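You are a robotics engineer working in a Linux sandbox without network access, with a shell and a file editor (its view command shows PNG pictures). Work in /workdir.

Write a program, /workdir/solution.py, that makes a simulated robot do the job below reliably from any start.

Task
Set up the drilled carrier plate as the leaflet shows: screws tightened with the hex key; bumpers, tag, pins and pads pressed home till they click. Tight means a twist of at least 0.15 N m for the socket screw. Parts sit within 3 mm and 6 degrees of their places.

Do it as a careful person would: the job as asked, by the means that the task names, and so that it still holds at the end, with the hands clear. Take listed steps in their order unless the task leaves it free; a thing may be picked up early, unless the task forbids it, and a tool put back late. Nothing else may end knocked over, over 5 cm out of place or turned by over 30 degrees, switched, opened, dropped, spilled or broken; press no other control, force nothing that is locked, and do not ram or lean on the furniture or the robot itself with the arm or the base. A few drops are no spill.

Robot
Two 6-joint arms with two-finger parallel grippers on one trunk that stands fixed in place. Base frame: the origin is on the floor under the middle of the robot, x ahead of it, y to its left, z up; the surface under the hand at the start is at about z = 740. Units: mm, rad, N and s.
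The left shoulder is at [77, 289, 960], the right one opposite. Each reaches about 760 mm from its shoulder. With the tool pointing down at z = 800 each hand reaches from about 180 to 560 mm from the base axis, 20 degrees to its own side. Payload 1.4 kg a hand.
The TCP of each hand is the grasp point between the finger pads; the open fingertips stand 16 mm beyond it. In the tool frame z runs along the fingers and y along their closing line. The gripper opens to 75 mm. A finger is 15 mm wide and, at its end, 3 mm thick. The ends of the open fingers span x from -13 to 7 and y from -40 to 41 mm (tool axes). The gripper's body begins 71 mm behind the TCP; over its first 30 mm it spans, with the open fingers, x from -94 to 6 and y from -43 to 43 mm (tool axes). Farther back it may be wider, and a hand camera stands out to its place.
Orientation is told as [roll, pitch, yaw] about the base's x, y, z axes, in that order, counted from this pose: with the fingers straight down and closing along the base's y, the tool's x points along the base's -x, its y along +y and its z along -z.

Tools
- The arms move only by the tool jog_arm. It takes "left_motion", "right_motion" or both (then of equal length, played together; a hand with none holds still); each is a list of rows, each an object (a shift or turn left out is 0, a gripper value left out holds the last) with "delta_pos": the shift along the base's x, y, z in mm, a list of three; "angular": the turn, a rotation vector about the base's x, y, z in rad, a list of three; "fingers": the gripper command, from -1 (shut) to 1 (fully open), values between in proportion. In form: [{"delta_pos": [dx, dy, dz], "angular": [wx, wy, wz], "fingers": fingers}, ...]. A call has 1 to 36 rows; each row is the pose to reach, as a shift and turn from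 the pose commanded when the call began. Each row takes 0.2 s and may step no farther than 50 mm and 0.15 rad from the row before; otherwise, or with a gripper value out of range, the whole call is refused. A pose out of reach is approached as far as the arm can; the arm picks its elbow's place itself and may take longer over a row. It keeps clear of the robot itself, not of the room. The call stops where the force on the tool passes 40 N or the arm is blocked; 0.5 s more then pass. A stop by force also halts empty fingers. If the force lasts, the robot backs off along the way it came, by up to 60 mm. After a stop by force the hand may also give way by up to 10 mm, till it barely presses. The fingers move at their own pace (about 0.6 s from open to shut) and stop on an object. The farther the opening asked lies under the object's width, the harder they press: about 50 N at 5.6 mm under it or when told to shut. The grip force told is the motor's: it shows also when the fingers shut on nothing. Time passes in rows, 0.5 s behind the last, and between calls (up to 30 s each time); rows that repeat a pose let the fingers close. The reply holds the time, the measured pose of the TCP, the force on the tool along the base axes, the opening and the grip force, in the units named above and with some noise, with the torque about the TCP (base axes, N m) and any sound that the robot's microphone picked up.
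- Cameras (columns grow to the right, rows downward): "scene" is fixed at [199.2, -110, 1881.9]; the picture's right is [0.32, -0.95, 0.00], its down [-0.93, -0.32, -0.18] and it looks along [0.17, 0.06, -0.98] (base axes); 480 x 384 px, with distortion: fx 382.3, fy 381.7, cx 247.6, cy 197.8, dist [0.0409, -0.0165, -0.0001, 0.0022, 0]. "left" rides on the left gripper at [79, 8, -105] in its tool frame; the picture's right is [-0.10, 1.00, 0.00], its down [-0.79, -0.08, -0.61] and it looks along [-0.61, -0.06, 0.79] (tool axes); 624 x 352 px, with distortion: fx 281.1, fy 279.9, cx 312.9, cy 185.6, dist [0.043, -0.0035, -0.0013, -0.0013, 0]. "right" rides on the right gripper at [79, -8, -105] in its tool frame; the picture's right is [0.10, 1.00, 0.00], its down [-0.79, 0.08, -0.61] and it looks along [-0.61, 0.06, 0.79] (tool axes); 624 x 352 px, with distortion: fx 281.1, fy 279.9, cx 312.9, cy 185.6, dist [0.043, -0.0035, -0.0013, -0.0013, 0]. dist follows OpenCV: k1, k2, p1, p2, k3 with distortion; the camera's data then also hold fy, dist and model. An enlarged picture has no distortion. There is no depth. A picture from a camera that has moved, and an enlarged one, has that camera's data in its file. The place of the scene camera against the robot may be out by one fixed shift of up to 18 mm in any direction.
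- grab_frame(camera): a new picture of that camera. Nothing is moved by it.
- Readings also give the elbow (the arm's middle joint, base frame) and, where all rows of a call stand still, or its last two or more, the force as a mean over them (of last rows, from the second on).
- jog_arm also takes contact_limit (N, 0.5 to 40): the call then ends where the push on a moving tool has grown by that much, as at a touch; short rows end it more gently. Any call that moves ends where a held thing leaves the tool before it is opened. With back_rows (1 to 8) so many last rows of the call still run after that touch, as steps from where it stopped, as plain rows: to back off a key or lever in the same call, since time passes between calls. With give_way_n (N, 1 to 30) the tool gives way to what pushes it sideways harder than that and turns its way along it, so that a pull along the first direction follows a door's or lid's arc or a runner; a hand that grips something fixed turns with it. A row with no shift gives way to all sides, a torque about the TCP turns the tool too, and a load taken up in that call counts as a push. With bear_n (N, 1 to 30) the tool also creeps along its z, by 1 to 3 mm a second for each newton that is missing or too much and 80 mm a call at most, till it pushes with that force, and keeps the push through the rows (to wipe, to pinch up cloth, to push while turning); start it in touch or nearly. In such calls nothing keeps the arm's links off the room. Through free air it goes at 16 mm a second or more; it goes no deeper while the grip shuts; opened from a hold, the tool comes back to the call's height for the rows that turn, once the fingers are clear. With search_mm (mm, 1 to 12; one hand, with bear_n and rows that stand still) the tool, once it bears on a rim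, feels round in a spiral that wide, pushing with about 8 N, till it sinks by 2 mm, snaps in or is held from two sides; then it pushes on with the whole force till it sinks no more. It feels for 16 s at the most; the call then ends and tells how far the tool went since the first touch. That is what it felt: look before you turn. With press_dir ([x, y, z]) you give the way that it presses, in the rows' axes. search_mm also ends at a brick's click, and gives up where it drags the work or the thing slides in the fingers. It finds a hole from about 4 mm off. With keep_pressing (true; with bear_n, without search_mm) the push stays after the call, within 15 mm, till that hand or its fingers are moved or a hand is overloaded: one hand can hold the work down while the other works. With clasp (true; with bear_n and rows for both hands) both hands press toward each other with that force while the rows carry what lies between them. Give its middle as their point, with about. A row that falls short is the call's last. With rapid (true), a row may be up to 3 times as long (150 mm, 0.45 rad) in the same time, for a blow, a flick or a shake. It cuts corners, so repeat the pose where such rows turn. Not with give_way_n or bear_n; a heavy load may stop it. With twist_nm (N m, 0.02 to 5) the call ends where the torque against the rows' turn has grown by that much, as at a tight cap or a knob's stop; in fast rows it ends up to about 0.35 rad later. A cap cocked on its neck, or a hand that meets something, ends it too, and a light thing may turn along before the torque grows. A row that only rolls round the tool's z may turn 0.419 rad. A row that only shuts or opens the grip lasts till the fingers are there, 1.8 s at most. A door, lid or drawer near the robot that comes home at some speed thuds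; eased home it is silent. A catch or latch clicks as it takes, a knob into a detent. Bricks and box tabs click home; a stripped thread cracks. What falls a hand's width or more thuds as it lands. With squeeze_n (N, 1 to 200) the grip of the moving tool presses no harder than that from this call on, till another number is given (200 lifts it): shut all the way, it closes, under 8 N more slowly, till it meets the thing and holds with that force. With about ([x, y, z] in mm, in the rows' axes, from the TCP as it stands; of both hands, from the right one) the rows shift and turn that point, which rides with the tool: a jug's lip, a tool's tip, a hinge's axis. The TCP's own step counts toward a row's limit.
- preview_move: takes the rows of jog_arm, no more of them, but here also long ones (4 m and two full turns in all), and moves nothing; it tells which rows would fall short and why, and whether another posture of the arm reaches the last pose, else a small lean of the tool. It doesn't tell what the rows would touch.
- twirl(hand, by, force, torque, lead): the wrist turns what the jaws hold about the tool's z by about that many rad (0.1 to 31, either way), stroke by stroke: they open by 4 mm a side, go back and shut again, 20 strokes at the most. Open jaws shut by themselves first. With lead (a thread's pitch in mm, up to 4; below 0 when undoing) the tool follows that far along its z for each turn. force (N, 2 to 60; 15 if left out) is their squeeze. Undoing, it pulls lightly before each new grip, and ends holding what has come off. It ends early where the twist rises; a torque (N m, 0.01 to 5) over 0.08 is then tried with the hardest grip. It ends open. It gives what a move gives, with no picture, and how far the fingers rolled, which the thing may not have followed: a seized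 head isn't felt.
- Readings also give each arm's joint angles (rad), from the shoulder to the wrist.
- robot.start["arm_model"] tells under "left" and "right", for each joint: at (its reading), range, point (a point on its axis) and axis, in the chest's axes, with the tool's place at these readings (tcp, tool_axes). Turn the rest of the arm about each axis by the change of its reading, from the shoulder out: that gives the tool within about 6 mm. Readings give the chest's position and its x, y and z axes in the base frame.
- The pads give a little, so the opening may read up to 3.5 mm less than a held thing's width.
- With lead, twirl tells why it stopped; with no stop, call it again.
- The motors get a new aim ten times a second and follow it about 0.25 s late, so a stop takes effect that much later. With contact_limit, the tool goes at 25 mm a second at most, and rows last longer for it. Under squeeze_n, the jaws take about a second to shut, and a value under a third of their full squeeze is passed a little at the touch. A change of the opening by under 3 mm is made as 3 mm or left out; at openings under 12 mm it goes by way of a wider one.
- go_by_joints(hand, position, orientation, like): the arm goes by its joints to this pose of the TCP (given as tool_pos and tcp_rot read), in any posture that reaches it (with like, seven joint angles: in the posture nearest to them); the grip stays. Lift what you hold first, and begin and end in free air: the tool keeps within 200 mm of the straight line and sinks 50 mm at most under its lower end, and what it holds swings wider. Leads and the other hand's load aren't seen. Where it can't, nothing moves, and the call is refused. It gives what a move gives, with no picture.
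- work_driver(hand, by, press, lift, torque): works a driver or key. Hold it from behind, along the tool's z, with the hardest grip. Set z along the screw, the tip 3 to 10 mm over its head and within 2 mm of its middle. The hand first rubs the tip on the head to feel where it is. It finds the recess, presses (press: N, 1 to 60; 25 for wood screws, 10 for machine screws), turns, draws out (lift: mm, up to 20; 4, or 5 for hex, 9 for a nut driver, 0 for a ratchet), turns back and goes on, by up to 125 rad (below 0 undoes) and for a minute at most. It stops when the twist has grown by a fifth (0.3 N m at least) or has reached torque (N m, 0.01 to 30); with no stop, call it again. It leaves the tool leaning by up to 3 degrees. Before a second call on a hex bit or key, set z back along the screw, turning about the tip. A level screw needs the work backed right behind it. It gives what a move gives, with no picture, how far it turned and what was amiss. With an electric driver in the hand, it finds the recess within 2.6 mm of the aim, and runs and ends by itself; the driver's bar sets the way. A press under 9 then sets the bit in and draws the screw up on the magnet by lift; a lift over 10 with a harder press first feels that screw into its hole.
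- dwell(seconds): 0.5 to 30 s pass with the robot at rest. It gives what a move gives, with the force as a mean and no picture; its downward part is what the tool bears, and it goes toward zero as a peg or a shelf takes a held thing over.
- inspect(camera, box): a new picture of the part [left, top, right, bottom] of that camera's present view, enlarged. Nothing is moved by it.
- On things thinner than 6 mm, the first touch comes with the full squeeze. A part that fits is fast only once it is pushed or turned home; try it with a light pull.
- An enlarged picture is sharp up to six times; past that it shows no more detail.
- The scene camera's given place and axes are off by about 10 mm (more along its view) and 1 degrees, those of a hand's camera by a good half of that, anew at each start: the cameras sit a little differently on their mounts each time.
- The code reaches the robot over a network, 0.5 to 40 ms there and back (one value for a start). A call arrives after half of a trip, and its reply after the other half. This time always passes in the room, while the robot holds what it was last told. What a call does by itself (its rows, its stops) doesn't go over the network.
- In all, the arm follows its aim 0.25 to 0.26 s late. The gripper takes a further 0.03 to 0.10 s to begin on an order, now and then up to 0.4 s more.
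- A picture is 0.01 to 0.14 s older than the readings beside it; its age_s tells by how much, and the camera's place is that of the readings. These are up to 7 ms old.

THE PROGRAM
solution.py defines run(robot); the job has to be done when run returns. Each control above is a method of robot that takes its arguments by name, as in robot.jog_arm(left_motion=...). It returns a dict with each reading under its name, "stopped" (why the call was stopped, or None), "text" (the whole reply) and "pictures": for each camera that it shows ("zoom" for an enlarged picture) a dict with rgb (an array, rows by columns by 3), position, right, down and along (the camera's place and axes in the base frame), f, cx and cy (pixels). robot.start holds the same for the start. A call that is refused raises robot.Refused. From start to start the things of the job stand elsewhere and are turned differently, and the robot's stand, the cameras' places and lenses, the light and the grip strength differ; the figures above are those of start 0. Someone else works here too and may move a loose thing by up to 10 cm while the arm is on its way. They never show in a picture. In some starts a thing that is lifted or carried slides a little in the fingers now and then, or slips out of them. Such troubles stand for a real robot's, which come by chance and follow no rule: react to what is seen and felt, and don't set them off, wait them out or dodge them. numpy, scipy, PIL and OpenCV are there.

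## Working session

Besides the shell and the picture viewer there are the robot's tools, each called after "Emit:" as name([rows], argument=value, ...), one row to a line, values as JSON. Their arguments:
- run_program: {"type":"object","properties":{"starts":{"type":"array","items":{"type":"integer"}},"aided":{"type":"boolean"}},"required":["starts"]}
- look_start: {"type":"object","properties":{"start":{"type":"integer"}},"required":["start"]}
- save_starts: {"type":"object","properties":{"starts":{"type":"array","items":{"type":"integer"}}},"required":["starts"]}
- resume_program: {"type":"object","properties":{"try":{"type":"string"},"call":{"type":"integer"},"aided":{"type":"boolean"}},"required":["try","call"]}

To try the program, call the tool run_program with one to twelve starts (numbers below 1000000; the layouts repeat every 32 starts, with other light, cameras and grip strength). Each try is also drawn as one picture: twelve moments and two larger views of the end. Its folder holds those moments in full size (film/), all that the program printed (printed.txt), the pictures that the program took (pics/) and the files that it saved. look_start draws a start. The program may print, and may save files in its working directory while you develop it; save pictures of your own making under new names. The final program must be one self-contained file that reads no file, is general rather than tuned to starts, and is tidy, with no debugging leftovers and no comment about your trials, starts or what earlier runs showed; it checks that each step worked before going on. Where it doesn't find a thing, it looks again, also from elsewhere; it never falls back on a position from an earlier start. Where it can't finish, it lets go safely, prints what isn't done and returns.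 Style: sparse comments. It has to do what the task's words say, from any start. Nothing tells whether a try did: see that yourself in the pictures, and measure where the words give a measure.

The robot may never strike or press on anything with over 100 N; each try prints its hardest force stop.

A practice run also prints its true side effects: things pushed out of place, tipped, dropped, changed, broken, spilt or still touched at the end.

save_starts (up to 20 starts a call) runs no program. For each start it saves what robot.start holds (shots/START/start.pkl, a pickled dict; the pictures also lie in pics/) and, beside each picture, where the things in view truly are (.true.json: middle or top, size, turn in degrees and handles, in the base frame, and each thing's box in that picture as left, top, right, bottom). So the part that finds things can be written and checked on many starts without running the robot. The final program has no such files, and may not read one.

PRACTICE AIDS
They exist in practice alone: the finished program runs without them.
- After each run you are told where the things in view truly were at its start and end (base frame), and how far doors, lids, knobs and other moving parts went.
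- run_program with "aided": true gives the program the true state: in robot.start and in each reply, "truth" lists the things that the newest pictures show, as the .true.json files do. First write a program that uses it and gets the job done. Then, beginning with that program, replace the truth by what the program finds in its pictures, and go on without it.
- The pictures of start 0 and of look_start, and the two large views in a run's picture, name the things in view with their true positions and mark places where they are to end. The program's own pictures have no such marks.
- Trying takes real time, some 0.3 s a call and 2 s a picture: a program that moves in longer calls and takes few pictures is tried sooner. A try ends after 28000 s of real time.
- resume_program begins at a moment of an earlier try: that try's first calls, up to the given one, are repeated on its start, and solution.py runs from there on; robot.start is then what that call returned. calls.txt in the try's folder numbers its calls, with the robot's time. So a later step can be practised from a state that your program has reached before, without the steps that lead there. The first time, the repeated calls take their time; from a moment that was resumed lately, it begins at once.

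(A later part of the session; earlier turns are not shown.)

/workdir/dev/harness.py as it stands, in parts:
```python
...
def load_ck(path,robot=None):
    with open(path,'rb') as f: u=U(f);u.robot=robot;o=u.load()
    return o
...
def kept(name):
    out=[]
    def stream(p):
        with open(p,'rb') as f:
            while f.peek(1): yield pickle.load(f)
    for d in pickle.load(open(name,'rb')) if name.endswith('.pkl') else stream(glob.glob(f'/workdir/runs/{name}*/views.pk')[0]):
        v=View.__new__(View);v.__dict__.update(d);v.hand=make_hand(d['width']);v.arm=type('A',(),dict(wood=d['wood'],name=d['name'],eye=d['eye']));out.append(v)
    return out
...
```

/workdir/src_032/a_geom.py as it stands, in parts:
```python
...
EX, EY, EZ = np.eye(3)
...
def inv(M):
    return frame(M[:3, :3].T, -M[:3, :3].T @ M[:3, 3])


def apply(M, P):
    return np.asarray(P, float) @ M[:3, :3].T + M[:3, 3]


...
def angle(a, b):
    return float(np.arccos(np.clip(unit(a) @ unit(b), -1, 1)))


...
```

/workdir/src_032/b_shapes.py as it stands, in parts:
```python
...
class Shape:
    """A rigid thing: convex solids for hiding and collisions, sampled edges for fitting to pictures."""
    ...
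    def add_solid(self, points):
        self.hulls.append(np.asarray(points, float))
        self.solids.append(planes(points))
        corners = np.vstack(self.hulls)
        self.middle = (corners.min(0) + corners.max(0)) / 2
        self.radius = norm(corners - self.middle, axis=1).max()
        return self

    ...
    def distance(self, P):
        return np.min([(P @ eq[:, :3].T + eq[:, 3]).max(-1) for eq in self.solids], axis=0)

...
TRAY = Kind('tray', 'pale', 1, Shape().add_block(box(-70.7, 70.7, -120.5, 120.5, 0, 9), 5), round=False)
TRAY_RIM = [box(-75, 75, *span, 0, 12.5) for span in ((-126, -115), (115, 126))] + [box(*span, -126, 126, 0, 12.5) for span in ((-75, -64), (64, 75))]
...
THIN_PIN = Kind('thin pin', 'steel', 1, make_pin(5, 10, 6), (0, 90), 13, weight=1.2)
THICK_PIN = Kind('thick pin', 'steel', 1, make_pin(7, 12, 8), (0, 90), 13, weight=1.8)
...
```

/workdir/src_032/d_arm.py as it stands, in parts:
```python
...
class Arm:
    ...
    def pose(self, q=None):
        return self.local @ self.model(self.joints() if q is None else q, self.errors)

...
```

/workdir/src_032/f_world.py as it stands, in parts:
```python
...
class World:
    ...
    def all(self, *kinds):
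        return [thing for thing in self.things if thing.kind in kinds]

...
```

View /workdir/runs/032_start214/film.png

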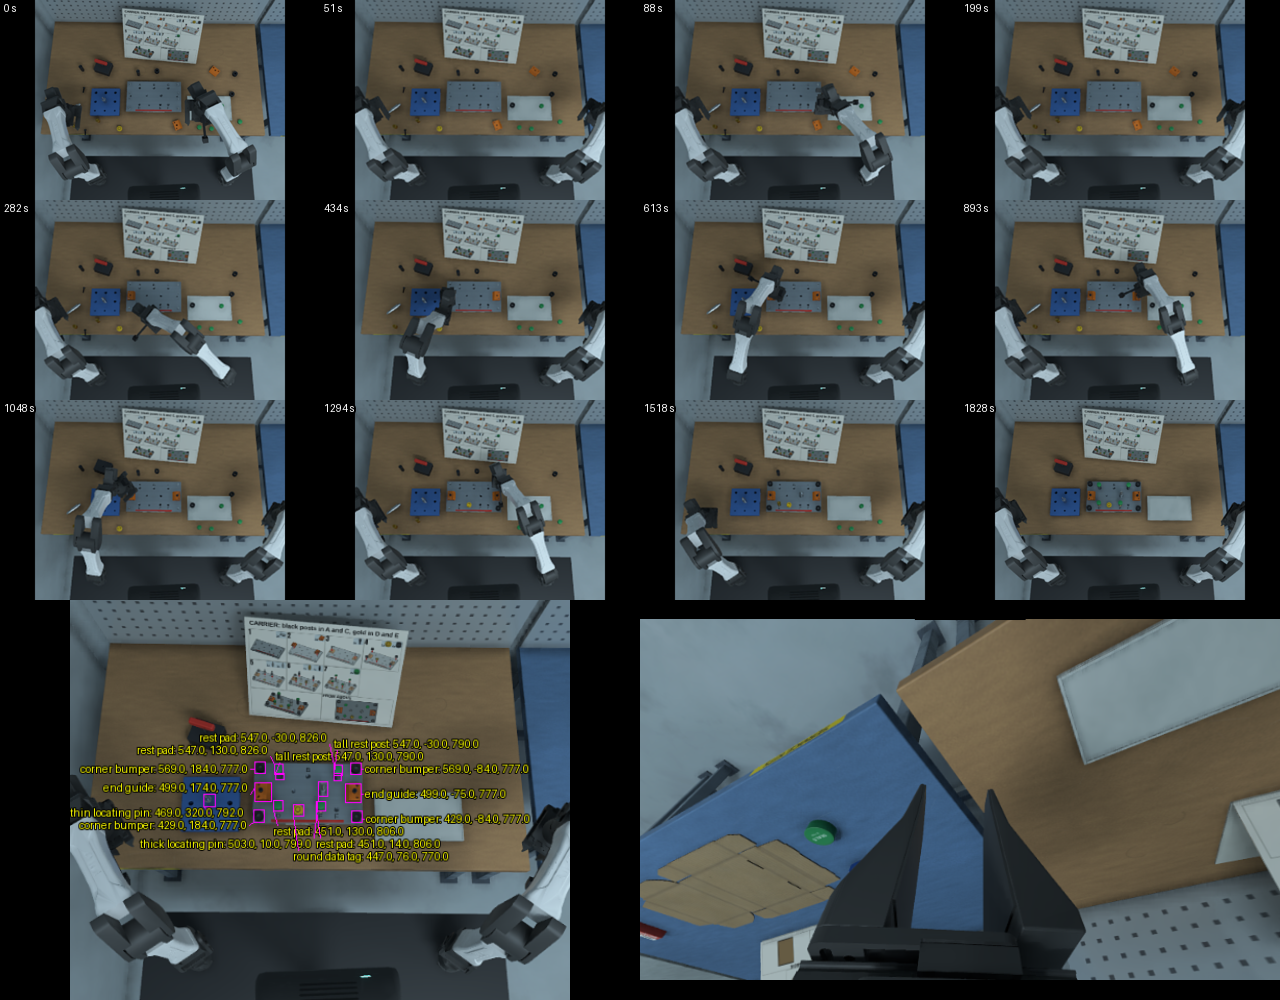

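```bash
cd /workdir; cat src/f_world.py; sed -n 1,104p runs/032_start214/log.txt | grep -v "jog_arm.*} $\| inspect \|grab_frame\| dwell " | cut -c1-200
```

```text
# ---------------------------------------------------------------- finding the things

class Thing:
    def __init__(self, kind, pose, fill=1.0, edges=1.0):
        self.kind, self.pose, self.shape = kind, pose, kind.shape
        self.home, self.fill, self.edges = False, fill, edges
        self.sure = edges > 0.38 and fill > 0.3 and 2 * edges + fill > 1.42

    def middle(self):
        return apply(self.pose, self.shape.middle)


def placed(kind, x):
    """Rotations and origins for rows of x: the middle's place, the yaw and the tilt."""
    R = Rotation.from_euler('ZY', x[:, 3:]).as_matrix()
    return R, x[:, :3] - R @ kind.shape.middle


def pose_of(kind, x):
    R, origin = placed(kind, x[None])
    return frame(R[0], origin[0])


class Guess:
    def __init__(self, kind, chosen, gain, area, x, pose=None):
        self.kind, self.chosen, self.gain, self.area, self.x = kind, chosen, gain, area, x
        self.pose = pose_of(kind, x) if pose is None else pose


class Evidence:
    """For one colour, how much each pixel of the views speaks for (+) or against (-) a thing of that colour."""

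    def __init__(self, world, views, colour, known):
        self.views, self.maps, self.lenses = views, [], []
        taken = np.max([COLOURS[name] for name in (colour, 'black', 'green', 'orange', 'brass', 'red')], axis=0)
        table = np.int8(100 * (COLOURS[colour] + taken - 1)) | 1
        for view in views:
            votes = table.take(view.tones)
            if colour == 'steel':
                votes[(votes > 0) & (cv2.morphologyEx(np.uint8(votes > -50), cv2.MORPH_OPEN, np.ones((5, 5), np.uint8)) == 0)] = -1
            votes[world.blind(view, colour, known)] = 0
            self.maps.append(np.pad(votes, 1))
            K = np.array([[view.f[0], 0, view.c[0] + 1.5], [0, view.f[1], view.c[1] + 1.5], [0, 0, 1]])
            self.lenses.append(np.float32(K @ inv(view.pose)[:3]))

    def read(self, i, P):
        lens, votes = self.lenses[i], self.maps[i]
        u, v, depth = lens[:, :3] @ np.float32(P).reshape(-1, 3).T + lens[:, 3:]
        depth = np.maximum(depth, 1)
        u, v = np.int32((u / depth).clip(0, votes.shape[1] - 1)), np.int32((v / depth).clip(0, votes.shape[0] - 1))
        return votes.take(v * votes.shape[1] + u).reshape(P.shape[:-1]) * np.float32(0.01)

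    def mean(self, P):
        votes = np.array([self.read(i, P) for i in range(len(self.views))])
        return votes.sum(0) / ((votes != 0).sum(0) + 0.5)

    def rate(self, kind, x, chosen):
        """The area of outline that speaks for each guess, and the area that can be judged at all."""
        R, origin = placed(kind, x)
        middles, normals = kind.painted.skin
        P = np.float32(middles @ R.transpose(0, 2, 1) + origin[:, None])
        gain, area = np.zeros((2, len(x)))
        for i in chosen:
            ray = self.views[i].pose[:3, 3] - x[:, :3]
            facing = np.maximum((unit(ray)[:, None] @ R)[:, 0] @ normals.T, 0) * np.minimum(1, 350 / norm(ray, axis=1))[:, None] ** 2
            votes = self.read(i, P)
            gain, area = gain + (facing * votes).sum(1), area + (facing * (votes != 0)).sum(1)
        return gain, area

    def near(self, point, most=9):
        around = point + box(-12, 12, -12, 12, 0, 20)
        worth = [np.mean(self.read(i, around) != 0) / norm(view.pose[:3, 3] - point) for i, view in enumerate(self.views)]
        return [i for i in np.argsort(worth)[::-1][:most] if worth[i] > 0]

    def search(self, kind, x, spread, chosen, rounds=6, count=50):
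        rng, spread = np.random.default_rng(0), np.array(spread, float)
        for _ in range(rounds):
            tries = x + spread * rng.standard_normal((count, 5))
            tries[0] = x
            gain, area = self.rate(kind, tries, chosen)
            order = np.argsort(-gain)
            x = tries[order[0]]
            off = tries[order[:7]] - x
            off[:, 3] = wrap(off[:, 3])
            spread = np.minimum(spread, 0.7 * np.sqrt(np.mean(off ** 2, axis=0)) + 0.25 * spread)
        return gain[order[0]], area[order[0]], x

    def explain(self, thing):
        for view, votes in zip(self.views, self.maps):
            votes[np.pad(view.outline(thing.shape, thing.pose, 2), 1) & (votes > 0)] = 0


class World:
    """What is known to stand on the bench."""

    def __init__(self, plate, views):
        self.plate, self.bench, self.things, self.ghosts, self.failed_grasps = plate, None, [], [], []
        grid = np.mgrid[100:1100:10, -900:900:10, TABLE:TABLE + 1].transpose(1, 2, 3, 0)[:, :, 0]
        wood = np.uint8(Evidence(self, views, 'wood', []).mean(grid) > 0.2)
        _, labels, stats, _ = cv2.connectedComponentsWithStats(cv2.morphologyEx(wood, cv2.MORPH_OPEN, np.ones((3, 3), np.uint8)))
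        top = apply(inv(plate), grid[np.isin(labels, 1 + np.flatnonzero(stats[1:, 4] > 300))])
        low, high = np.percentile(top, (0.2, 99.8), axis=0)
        self.bench = Thing(Kind('bench', 'wood', 1, Shape().add_solid(box(low[0] - 5, high[0] + 5, low[1] - 5, high[1] + 5, -1, 0))),
                           level(plate, TABLE))
        for kind in (LEAFLET, TRAY, RACK, BLOCK):
            self.things += self.find_fixture(views, kind)

    def grid(self, step):
        low, high = self.bench.kind.corners.min(0), self.bench.kind.corners.max(0)
        return apply(self.bench.pose, np.mgrid[low[0]:high[0]:step, low[1]:high[1]:step, 0:1].transpose(1, 2, 3, 0)[:, :, 0])

    def all(self, *kinds):
        return [thing for thing in self.things if thing.kind in kinds]

    def floor(self, P):
        z = np.full(P.shape[:-1], TABLE)
        for shape, pose, top in [(PLATE, self.plate, PLATE_TOP)] + [(thing.shape, thing.pose, TABLE + thing.kind.height - (thing.kind is TRAY))
                                                                    for thing in self.all(TRAY, RACK, BLOCK)]:
            z[(abs(apply(inv(pose), P)[..., :2]) < shape.hulls[0].max(0)[:2]).all(-1)] = top
        return z

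    def inside(self, P):
        """How far the points lie inside the bench's edge."""
        P, corners = apply(inv(self.bench.pose), P)[..., :2], self.bench.kind.corners[:, :2]
        return np.minimum(P - corners.min(0), corners.max(0) - P).min(-1)

    def over_hole(self, kind, point):
        holes = [apply(thing.pose, (x, y, 0)) for thing in self.all(RACK) for x, y, _ in RACK_HOLES]
        return any(norm((hole - point)[:2]) < 18 for hole in (holes if kind is not KEY else [thing.middle() for thing in self.all(BLOCK)]))

    def blind(self, view, colour, known):
        """The pixels that say nothing about a loose thing of this colour."""
        mask = view.outline(view.hand, view.tool, 1.5)
        if self.bench and colour != 'red':
            mask |= ~view.outline(self.bench.shape, self.bench.pose)
        if colour in ('steel', 'pale', 'wood'):
            mask |= view.outline(PLATE, self.plate, 4)
        for thing in known:
            if thing.kind in (LEAFLET, KEY) or thing.kind.colour == colour or {thing.kind.colour, colour} == {'black', 'steel'}:
                mask |= view.outline(thing.shape, thing.pose, 6 if thing.kind is LEAFLET else 2.5)
        return mask

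    def blockers(self, *without):
        """A function that lists what may hide an edge in a view."""
        solid = [(PLATE, self.plate, -0.3)] + [(thing.shape, thing.pose, -0.3 if thing.kind in (TRAY, RACK, BLOCK) else 0.5)
                                               for thing in self.things if thing not in without]
        return lambda view: own_hand(view) + solid

    def refine(self, kind, pose, views, doubt, free=False):
        """Fit a resting thing's edges to the views; the doubt is that of its place on the floor."""
        middle = apply(pose, kind.shape.middle)
        turn = 1e-3 if kind.round and abs(pose[2, 2]) > 0.999 else 0.1
        sigma = [doubt] * 3 + [0.15] * 3 if free else [doubt, doubt, 0.05, 1e-3, 1e-3, turn]
        return fit(kind.shape, pose, [(view, view.pose) for view in views], sigma, shift(middle), self.blockers(), colour=kind.colour)

    def find_fixture(self, views, kind):
        evidence, spots = Evidence(self, views, kind.colour, self.things), self.grid(22).reshape(-1, 3)
        z = TABLE + kind.height / 2
        spots = spots[np.argsort(-evidence.mean(spots * (1, 1, 0) + (0, 0, min(z, TABLE + 30))))[:len(spots) // 5]]
        x = np.c_[spots[:, :2], np.tile((z, heading(self.plate[:3, 0]), 0), (len(spots), 1))]
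        x = x[np.argmax(evidence.rate(kind, x, range(0, len(views), 2))[0])]
        gain, area, x = evidence.search(kind, x, (15, 15, 0, 0.25, 0), range(len(views)), 8)
        if gain < 0.35 * area or area < 2000:
            return []
        chosen = [views[i] for i in evidence.near(x[:3] * (1, 1, 0) + (-70 * (kind is LEAFLET), 0, TABLE), 8)]
        rough = max((self.refine(kind, pose_of(kind, x) @ shift(back, 0, 0), chosen, 12 if back else 5)
                     for back in ((20, 40, 60) if kind is LEAFLET else (0,))), key=lambda found: found.score)
        return [Thing(kind, self.refine(kind, rough.pose, chosen, 2).pose)]

    def guesses(self, evidence, kind, seed):
        """The ways in which such a thing may rest near the seed, by the colours."""
        chosen, options = evidence.near(seed), []
        floors = np.unique(self.floor(seed + box(-9, 9, -9, 9, 0, 0)))
        for tilt in kind.rests:
            lift = -((kind.corners - kind.shape.middle) @ ry(tilt)[2]).min()
            for z in floors if tilt or not kind.stub or not self.over_hole(kind, seed) else [floors.max() - kind.stub]:
                turn = 0 if kind.round and np.sin(tilt) < 0.01 else 2
                reach = 6 + 0.3 * kind.height * np.sin(tilt)
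                found = evidence.search(kind, np.r_[seed[:2], z + lift, 0, tilt], (reach, reach, 0, turn, 0), chosen, 4, 30 + 50 * turn)
                for flip in np.arange(0, 6, np.pi / (2 if kind is GUIDE else 1))[:4 if turn else 1] if found[0] > 0.05 * found[1] else ():
                    options.append(Guess(kind, chosen, *evidence.search(kind, found[2] + (0, 0, 0, flip, 0), (3, 3, 0, 0.1 * turn, 0), chosen, 4, 30)))
        best = max(options, key=lambda guess: guess.gain, default=None)
        if best and kind.stub > 12 and kind is not KEY and best.gain < 0.7 * best.area:
            options.append(Guess(kind, chosen, *evidence.search(kind, np.r_[best.x[:4], 0.9], (8, 8, 6, 2, 0.5), chosen, 9, 150)))
        if kind is KEY:
            options = [guess for guess in options + self.propped(evidence, seed, chosen) if not guess.x[4] or self.is_above_floor(guess)]
        return options

    def propped(self, evidence, seed, chosen):
        """A fallen key may lean on something: find its handle in any pose, and swing the shaft about that."""
        gain, area, x = max((evidence.search(HANDLE, np.r_[seed + height * EZ, 0, tilt], (10, 10, 8, 2, 0.4), chosen, 10, 150)
                             for height, tilt in ((12, 1.5), (25, 1.2), (35, 0.4))), key=lambda found: found[0])
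        swings = spins(30) if gain > max(0.3 * area, 200) and not self.over_hole(KEY, x[:3]) else []
        return [Guess(KEY, chosen, gain, area, x, pose_of(HANDLE, x) @ swing @ TO_HANDLE) for swing in swings]

    def is_above_floor(self, guess):
        shaft = apply(guess.pose, np.outer((0, 25, 50), EZ))
        return (shaft[:, 2] > self.floor(shaft) - 8).all()

    def judge(self, evidence, guesses):
        """The guess whose edges and colours fit best."""
        top = max([guess.gain for guess in guesses], default=0)
        rivals = sorted((guess for guess in guesses if guess.gain > max(0.62 * top, 0.2 * guess.area)), key=lambda guess: -guess.gain)
        rivals = rivals[:6] + [guess for guess in rivals[6:] if guess.kind is KEY]
        for guess in rivals:
            usual = guess.x[4] in guess.kind.rests
            found = self.refine(guess.kind, guess.pose, [evidence.views[i] for i in guess.chosen[:4]], 2.5, not usual)
            sunk = 0 if usual else TABLE - apply(found.pose, guess.kind.corners)[:, 2].min()
            guess.pose, guess.edges = shift(0, 0, max(sunk, 0)) @ found.pose, found.score
            guess.worth = (0.1 + found.score) * np.sqrt(guess.gain) * (1 if guess.x[4] == guess.kind.rests[0] else 0.93 if usual else 0.85)
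        return max(rivals, key=lambda guess: guess.worth, default=None)

    def detect(self, views, kinds):
        """Add the things of these kinds, all of one colour, that the views show for sure; returns the doubtful finds."""
        evidence, grid, doubtful = Evidence(self, views, kinds[0].colour, self.things), self.grid(4), []
        grid[..., 2] = self.floor(grid)
        heights = (8, 30, 57) if KEY in kinds else (5, 16)
        heat = cv2.GaussianBlur(np.max([evidence.mean(grid + (0, 0, z)) for z in heights], axis=0).astype(np.float32), (0, 0), 0.7)
        for _ in range(6 * sum(kind.count for kind in kinds) + 4):
            peak, wanted = np.unravel_index(np.argmax(heat), heat.shape), [kind for kind in kinds if kind in self.missing()]
            if heat[peak] < -0.3 or not wanted:
                break
            heat[norm(grid[..., :2] - grid[peak][:2], axis=2) < 22] = -1
            if evidence.mean(grid[peak] + np.outer(heights, EZ)).max() > -0.2:
                best = self.judge(evidence, [guess for kind in wanted for guess in self.guesses(evidence, kind, grid[peak])])
                if best and best.area > 0.1 * min(len(views), 3) * norm(best.kind.painted.skin[1], axis=1).sum():
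                    thing = Thing(best.kind, best.pose, best.gain / best.area, best.edges)
                    if thing.sure and not self.clashes(thing):
                        self.things.append(thing)
                        evidence.explain(thing)
                    else:
                        doubtful.append(thing)
        return doubtful

    def in_rack(self, views, kind):
        """Finds of such a thing standing or leaning in the holes of the rack."""
        evidence, found, radius = Evidence(self, views, kind.colour, self.things), [], kind.corners[kind.corners[:, 2] < 5, 0].max()
        for rack, (x, y, bore) in itertools.product(self.all(RACK), RACK_HOLES):
            pose, lean = rack.pose @ shift(x, y, RACK.height - kind.stub), 0.08 * (bore - radius) if kind is SCREW else 0.04
            chosen = evidence.near(apply(pose, kind.shape.middle), 4)
            if bore > radius and chosen:
                for doubt in (1, 0.3):
                    best = fit(kind.shape, pose, [(views[i], views[i].pose) for i in chosen], doubt * np.array([1.5, 1.5, 0.5, lean, lean, 1e-3]),
                               shift(apply(pose, 7 * EZ)), self.blockers(), colour=kind.colour)
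                    pose = best.pose
                axis = pose[:3, 2]
                gain, area = evidence.rate(kind, np.r_[apply(pose, kind.shape.middle), heading(axis), angle(axis, EZ)][None], chosen)
                found.append(Thing(kind, pose, max(gain[0] / (area[0] + 1), 0.35 * (kind.colour == 'steel')), best.score * (best.count > 40)))
        return found

    def clashes(self, thing):
        points = apply(thing.pose, thing.kind.cloud)
        return any(np.mean(other.shape.distance(apply(inv(other.pose), points)) < -1.5) > 0.15 * thing.sure or norm(other.middle() - thing.middle()) < 10
                   for other in self.all(*PARTS) if norm(other.middle() - thing.middle()) < 90)

    def coverage(self, view, P):
        uv = view.project(apply(inv(view.pose), P))
        shown = view.inside(uv, 8)
        shown[shown] = ~view.outline(view.hand, view.tool, 3)[tuple(np.int32(uv[shown]).T[::-1])]
        for thing in self.all(LEAFLET, BLOCK):
            shown &= ~thing.shape.hides(apply(inv(thing.pose), view.pose[:3, 3]), apply(inv(thing.pose), P), 5)
        return shown * np.minimum(1.5, (330 / norm(P - view.pose[:3, 3], axis=1)) ** 2)

    def missing(self):
        return [kind for kind in (KEY, *PARTS) for _ in range(kind.count - len(self.all(kind)))]

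    def find_missing(self, views):
        doubtful = []
        for colour in ('red', 'orange', 'green', 'brass', 'black', 'steel'):
            kinds = [kind for kind in dict.fromkeys(self.missing()) if kind.colour == colour]
            doubtful += self.detect(views, kinds) if kinds else []
        for kind in dict.fromkeys(self.missing()):
            doubtful += self.in_rack(views, kind) if kind.stub and kind is not KEY else []
        note('doubtful', [(t.kind.name, t.middle().round(), round(t.fill, 2), round(t.edges, 2)) for t in doubtful if t.edges > 0.2])
        for thing in sorted(doubtful, key=lambda thing: -3 * thing.edges - thing.fill):
            haunted = not thing.sure and thing.kind is not KEY and any(ghost.kind is thing.kind and norm(ghost.middle() - thing.middle()) < 15 for ghost in self.ghosts)
            if thing.kind in self.missing() and thing.fill > 0.1 and 3 * thing.edges + thing.fill > 1.1 and not haunted and not self.clashes(thing):
                self.things.append(thing)
doubtful [('hex key', array([674., 347., 795.]), np.float64(0.8), 0.32), ('hex key', array([682., 348., 791.]), np.float64(0.72), 0.26), ('hex key', array([677., 350., 791.]), np.float64(0.7), 0.28), 
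doubtful [('gold post', array([326., 475., 766.]), np.float64(0.71), 0.36), ('gold post', array([361., 354., 766.]), np.float64(0.62), 0.37)]
doubtful [('gold post', array([325., 474., 766.]), np.float64(0.75), 0.35)]
CK survey call 100 t 199.3 cpu 68
```

```bash
cd /workdir; cat src/h_moves.py; cat dev/show.py | head -40
```

```text
# ---------------------------------------------------------------- moving about and looking round

# Rings of viewpoints round an arm's base: radius, height, outward tilt and bearings.
SWEEPS = (((290, 950, -0.23, (0.5, 0.05, -0.4, -0.85)), (430, 950, 0.12, (-0.8, -0.4, 0, 0.4))),
          ((300, 935, -0.15, (0, -0.3, -0.6, -0.9)), (370, 990, 0.2, (-0.75, -0.5, -0.25))),
          ((360, 925, -0.05, (-0.3, -0.55, -0.8)), (310, 930, 0.1, (-0.7, -0.4, -0.1))))


def parked(arm):
    return arm.solve(arm.aimed(285, 1005, 0.6 * np.sign(arm.base[1]), 0.13))


def is_parked(arm):
    return abs(arm.goal - parked(arm)).max() < 0.1


def perch(arm, room, cloud, M, extra):
    """Poses that lead up from M until the hand is clear of everything, and then so many steps up and inward."""
    path = [M]
    while len(path) < 40:
        clear = room.lack(M[None], cloud, 3)[0] <= 0
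        if clear and not extra:
            break
        extra -= clear
        inward = unit((arm.base - M[:3, 3]) * (1, 1, 0))
        for pull in range(8 * (clear or len(path) > 8), 60, 4):
            up = shift(10 * EZ + pull * inward) @ M
            if arm.slack(up) > 0.08 and room.lack(up[None], cloud)[0] <= max(0, room.lack(M[None], cloud)[0]):
                break
        else:
            break
        M = up
        path.append(M)
    return path


def hand_distance(tools, cloud, other):
    """How near the cloud comes, in any of these tool poses, to the other hand and what it holds."""
    P = np.vstack([apply(inv(other.pose()) @ M, cloud[0][::3]) for M in tools])
    least = other.hand().distance(P * other.mirror).min()
    return min(least, other.held.shape.distance(apply(inv(other.grip), P)).min()) if other.held else least


def free_path(arm, room, cloud, start, end, other=None):
    """Joint angles for a way between two poses that keeps clear of the room, and of the other hand if given."""
    def clear(a, b):
        poses = np.array([arm.pose(q) for q in np.linspace(a, b, int(abs(a - b).max() / 0.05) + 3)])
        lack = room.lack(poses, cloud, 3)
        return lack.max() <= max(-8, lack[0], lack[-1]) and (not other or hand_distance(poses, cloud, other) >= apart)

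    apart = other and min(25, 0.7 * hand_distance([start, end], cloud, other))
    for extra in (0,) if other else (2, 5, 9, 14):
        up, down = ([arm.solve(M) for M in perch(arm, room, cloud, pose, extra)] for pose in (start, end))
        middle = arm.solve(arm.aimed(300, 1000, (up[-1][0] + down[-1][0]) / 2, 0.1, (up[-1][5] + down[-1][5]) / -2))
        if clear(up[-1], down[-1]):
            return up[1:] + down[::-1]
        if extra > 2 and clear(up[-1], middle) and clear(middle, down[-1]):
            return up[1:] + [middle] + down[::-1]
    rng = np.random.default_rng(0)
    for spread in np.linspace(0.1, 0.6, 80):
        middle = np.where(rng.random(6) < 0.5, up[-1], down[-1]) + spread * rng.standard_normal(6) * (0.6, 0.5, 0.5, 1, 1, 1)
        if joint_slack(middle) > 0.1 and clear(up[-1], middle) and clear(middle, down[-1]):
            return up[1:] + [middle] + down[::-1]
    raise Trouble('there is no free way for the arm')


class Worker:
    """Both arms, and what they know of the bench."""

    def __init__(self, robot):
        self.link = Link(robot)
        self.arms = [Arm(self.link, name) for name in BASES]
        self.world, self.unfound, self.rng = None, 0, np.random.default_rng(0)

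    def other(self, arm):
        return self.arms[arm is self.arms[0]]

    def travel(self, arm, M, width=None, alone=True):
        other = self.other(arm)
        if alone:
            self.park(other)
        arm.local = np.eye(4) if gap(arm.pose(arm.goal), M)[0] > 120 else arm.local
        cloud = hand_cloud(arm, max(arm.width(), width or 0), True)
        path = free_path(arm, Room(self.world, arm.held, other.held), cloud, arm.pose(arm.goal), M, None if is_parked(other) else other)
        arm.follow(path, width=width, wait=4, step=35 if arm.held else 42, rest=2)

    def park(self, arm):
        if not is_parked(arm):
            self.travel(arm, arm.pose(parked(arm)), alone=False)

    def swing(self, arm, q, width=None):
        """Go straight to joint angles high over the bench; falling short of them does no harm."""
        with contextlib.suppress(Stopped):
            arm.follow([q], rest=2, step=45, width=width)

    def calibration_poses(self, arm, plate):
        options = []
        for _ in range(400):
            spot = apply(plate, (0, self.rng.uniform(-90, 90), 0))
            tilt, side, roll = self.rng.uniform((-0.3, -0.3, -1.2), (0.7, 0.3, 1.2))
            M = arm.viewing(spot, rz(heading(spot - arm.base)) @ ry(-tilt) @ rx(side) @ rz(roll) @ DOWN, self.rng.uniform(250, 330))
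            if (arm.slack(M) > 0.2 and 900 < M[2, 3] < 990 and 250 < M[0, 3] < plate[0, 3] + 30
                    and M[1, 3] * np.sign(arm.base[1]) > -130 and (M @ arm.eye)[0, 3] > 200):
                options.append(arm.rough(M))
        options = np.array(options).reshape(-1, 6)
        picks = [np.median(options, axis=0)]
        for _ in range(min(7, len(options))):
            picks.append(options[np.min([norm((options - q) * (1.5, 1, 1, 1, 1, 0.6), axis=1) for q in picks], axis=0).argmax()])
        return picks[1:]

    def sweep(self, arm):
        """Pictures from all over the arm's side, till the plate and the arm's own fingers are found; returns them and the plate's pose."""
        views, sure = [], arm.find_fingers()
        for rings in SWEEPS:
            for radius, z, tilt, bearings in rings:
                for bearing in bearings:
                    self.swing(arm, arm.solve(arm.aimed(radius, z, bearing * np.sign(arm.base[1]), tilt)))
                    sure = sure or arm.find_fingers()
                    views.append(arm.look())
            for view in views:
                arm.place(view)
            arm.wood, found = find_wood(views), find_plate(views)
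            if found and sure:
                return views, level(found.pose, PLATE_TOP)
        self.swing(arm, parked(arm))
        raise Trouble(f'the {arm.name} camera does not find the plate or its own fingers')

    def survey(self):
        """Look over the bench, calibrate on the plate, and find the things."""
        views = []
        for arm in self.arms:
            self.swing(arm, parked(arm), 75)
        for arm in self.arms:
            own, plate = self.sweep(arm)
            poses = self.calibration_poses(arm, plate)
            while poses:
                self.swing(arm, poses.pop(int(np.argmin([abs(q - arm.goal).max() for q in poses]))))
                own.append(arm.look())
            self.swing(arm, parked(arm))
            arm.match_readings(own)
            views += own
        self.world = World(learn_arms(self.arms, views), views)
        self.stock_take(views)

    def look_at(self, spot, earlier=(), enlarged=False):
        """Pictures of the spot from well above the things, from a side that the earlier views lack."""
        room, options = Room(self.world), []
        sides = [unit(view.pose[:3, 3] - spot) for view in earlier if norm(view.pose[:3, 3] - spot) < 330]
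        for arm in self.arms:
            if arm.held is None:
                draws = self.rng.uniform((-0.6, -0.4, -1.6, 200, -0.4), (0.5, 0.4, 1.6, 380, 0.1), (300, 5))
                tools = np.array([arm.viewing(spot, rz(heading(spot - arm.base)) @ ry(-tilt) @ rx(side) @ rz(roll) @ DOWN, far, (0, up, 1))
                                  for tilt, side, roll, far, up in draws])
                good = (arm.slack(tools) > 0.2) & (tools[:, 2, 3] > 880) & (tools[:, 1, 3] * np.sign(arm.base[1]) > -130)
                good[good] = room.lack(tools[good], hand_cloud(arm, 75), 3) < -15
                for M, far in zip(tools[good], draws[good, 3]):
                    side = unit((M @ arm.eye)[:3, 3] - spot)
                    cost = far / 150 - 2 * side[2] - 1.5 * min([0.6] + [angle(side, old) for old in sides]) + 0.25 * abs(arm.rough(M) - arm.goal).max()
                    options.append((cost, arm, M))
        if not options:
            return []
        _, arm, M = min(options, key=lambda option: option[0])
        self.travel(arm, M, 75)
        return [arm.look()] + [arm.look(spot + box(-50, 50, -50, 50, -10, 30)) for _ in range(enlarged)]

    def look_round(self, views, count):
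        """More pictures, of the stretches of the bench that the views show least."""
        world, grid = self.world, self.world.grid(25)[1:, 1:].reshape(-1, 3) + 15 * EZ
        grid = grid[(grid[:, 0] > 190) & (np.min([norm((grid - base)[:, :2], axis=1) for base in BASES.values()], axis=0) < 760)]
        for thing in world.all(LEAFLET):
            at = apply(inv(thing.pose), grid)
            grid = grid[(at[:, 0] < -100) | (abs(at[:, 1]) > 230)]
        seen = sum((world.coverage(view, grid) for view in views), np.zeros(len(grid)))
        near = np.exp(-(norm(grid[:, None] - grid, axis=2) / 90) ** 2)
        for _ in range(count):
            i = np.argmax(near @ np.exp(-seen))
            new = self.look_at(grid[i], views)
            seen += 0.3 * near[i] + sum(world.coverage(view, grid) for view in new)
            views += new

    def stock_take(self, views):
        """Find every thing, looking again where one is missing or unsure."""
        world = self.world
        self.look_round(views, 5)
        for attempt in range(3):
            world.find_missing(views)
            unsure = [thing for thing in world.things if not thing.sure]
            if attempt == 2 or not unsure and not world.missing():
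                break
            for thing in sorted(unsure, key=lambda thing: thing.middle()[1])[:8]:
                views += self.look_at(thing.middle(), views, True)
                world.things.remove(thing)
            self.look_round(views, 5 if len(world.missing()) > len(unsure) else 0)
        self.unfound = len(world.missing())
        for arm in self.arms:
            self.park(arm)
from harness import *
"show.py RUN_start idx... [RUN_start idx...] [xSCALE] [gGAMMA] [cCOLS] [raw]"
opt=lambda c,d:next((float(a[1:]) for a in sys.argv[1:] if a[0]==c and a[1:2].isdigit()),d)
ims=[];groups=[]
for a in sys.argv[1:]:
    if '_start' in a: groups.append((a,[]))
    elif not(a[0] in 'xgc' and a[1:2].isdigit()) and a!='raw': groups[-1][1].append(a)
for run,sel in groups:
    for i,v in enumerate(kept(run)):
        if sel and str(i) not in sel and v.info[0] not in sel and v.info[1] not in sel: continue
        items=[(KINDS[v.info[1]].shape,v.info[2])] if v.info[1] in KINDS and 'raw' not in sys.argv else []
        im=np.ascontiguousarray((255*(v.rgb/255.)**opt('g',.7)).astype('u1'))
        im=draw(v,v.pose,items,1,[(v.hand,v.tool,.5)],im=im);cv2.putText(im,f'{run[9:]}:{i} {v.info[0]}',(5,20),0,.6,(255,255,0));ims.append(im)
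sheet(ims,int(opt('c',4 if len(ims)>9 else 3 if len(ims)>4 else 2)),opt('x',.6 if len(ims)>9 else .8))
```

```bash
cd /workdir/dev; export OMP_NUM_THREADS=1 OPENBLAS_NUM_THREADS=1; grep -n "TRAY\|THIN_PIN\|RACK" ../src/b_shapes.py | cut -c1-220; cat > t214.py <<'E'
from harness import *
import sys
np.set_printoptions(precision=2,suppress=True)
for p in sorted(glob.glob('/workdir/runs/03[012]_start*')):
    cks=sorted(glob.glob(p+'/ck/*.pkl'),key=lambda s:float(s.split('/')[-1][:-4]))
    if not cks: continue
    try: job=load_ck(cks[0])
    except Exception as e: print(p,e); continue
    job=job[0] if isinstance(job,tuple) else job
    W=job.world; tray=W.all(TRAY)[0]
    out=[]
    for t in W.all(THIN_PIN,THICK_PIN):
        P=apply(inv(tray.pose)@t.pose,t.kind.cloud)
        d=min(Shape().add_solid(h).distance(P).min() for h in TRAY_RIM)
        out.append(f'{t.kind.name} tilt {np.degrees(angle(t.pose[:3,2],EZ)):.0f} f {t.fill:.2f} e {t.edges:.2f} rim {d:.1f}')
    print(p[-12:],out)
E
python t214.py; python - <<'E'
from harness import *
vs=kept('032_start214'); print([(i,v.info[0]) for i,v in enumerate(vs)][:70])
E
```

```text
262:    for x, y, r in RACK_HOLES:
298:RACK_HOLES = [(x, y, r) for x, r in ((-52.3, 4.5), (0, 7), (52.3, 6.8)) for y in (-54.2, 0, 54.2)]
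301:TRAY = Kind('tray', 'pale', 1, Shape().add_block(box(-70.7, 70.7, -120.5, 120.5, 0, 9), 5), round=False)
302:TRAY_RIM = [box(-75, 75, *span, 0, 12.5) for span in ((-126, -115), (115, 126))] + [box(*span, -126, 126, 0, 12.5) for span in ((-75, -64), (64, 75))]
303:RACK = Kind('rack', 'blue', 1, make_rack(), round=False)
315:THIN_PIN = Kind('thin pin', 'steel', 1, make_pin(5, 10, 6), (0, 90), 13, weight=1.2)
320:PARTS = (GUIDE, SCREW, TAG, BUMPER, THIN_PIN, THICK_PIN, SHORT_POST, TALL_POST, PAD)
032_start192 ['thick pin tilt 90 f 0.66 e 0.44 rim 593.1', 'thin pin tilt 0 f 0.57 e 0.34 rim 460.7']
032_start196 ['thick pin tilt 90 f 0.60 e 0.42 rim 571.6', 'thin pin tilt 1 f 0.70 e 0.32 rim 427.7']
032_start201 ['thick pin tilt 90 f 0.70 e 0.47 rim 399.8', 'thin pin tilt 1 f 0.60 e 0.52 rim 456.0']
032_start206 ['thin pin tilt 0 f 0.58 e 0.43 rim 442.0', 'thick pin tilt 89 f 0.67 e 0.42 rim 418.0']
032_start213 ['thick pin tilt 90 f 0.50 e 0.52 rim 146.6', 'thin pin tilt 0 f 0.39 e 0.42 rim 452.3']
032_start214 ['thick pin tilt 90 f 0.68 e 0.45 rim 587.7', 'thin pin tilt 91 f 0.62 e 0.46 rim -5.2']
032_start217 ['thick pin tilt 90 f 0.80 e 0.53 rim 351.2', 'thin pin tilt 1 f 0.71 e 0.46 rim 454.5']
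032_start219 ['thick pin tilt 90 f 0.75 e 0.53 rim 192.2', 'thin pin tilt 0 f 0.67 e 0.39 rim 434.9']
032_start220 ['thick pin tilt 90 f 0.54 e 0.49 rim 130.2', 'thin pin tilt 0 f 0.60 e 0.45 rim 452.7']
032_start221 ['thin pin tilt 0 f 0.61 e 0.42 rim 437.1', 'thick pin tilt 90 f 0.65 e 0.46 rim 224.6']
032_start222 ['thick pin tilt 90 f 0.72 e 0.55 rim 404.7', 'thin pin tilt 1 f 0.69 e 0.44 rim 453.3']
032_start223 ['thin pin tilt 0 f 0.69 e 0.43 rim 465.9', 'thick pin tilt 90 f 0.65 e 0.50 rim 119.2']
[(0, 'examine'), (1, 'examine'), (2, 'held'), (3, 'held'), (4, 'wide'), (5, 'held'), (6, 'wide'), (7, 'seated'), (8, 'examine'), (9, 'examine'), (10, 'held'), (11, 'held'), (12, 'examine'), (13, 'examine'), (14, 'held'), (15, 'held'), (16, 'wide'), (17, 'held'), (18, 'wide'), (19, 'seated'), (20, 'examine'), (21, 'examine'), (22, 'held'), (23, 'held'), (24, 'wide'), (25, 'held'), (26, 'wide'), (27, 'held'), (28, 'wide'), (29, 'held'), (30, 'wide'), (31, 'held'), (32, 'wide'), (33, 'held'), (34, 'wide'), (35, 'held'), (36, 'wide'), (37, 'held'), (38, 'wide'), (39, 'held'), (40, 'wide'), (41, 'held'), (42, 'wide'), (43, 'held'), (44, 'wide'), (45, 'held'), (46, 'wide'), (47, 'held'), (48, 'wide'), (49, 'held'), (50, 'wide'), (51, 'held'), (52, 'wide'), (53, 'held'), (54, 'wide'), (55, 'held'), (56, 'wide'), (57, 'held'), (58, 'examine'), (59, 'examine'), (60, 'held'), (61, 'held'), (62, 'wide'), (63, 'held'), (64, 'wide'), (65, 'seated'), (66, 'examine'), (67, 'examine'), (68, 'held'), (69, 'held')]
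```

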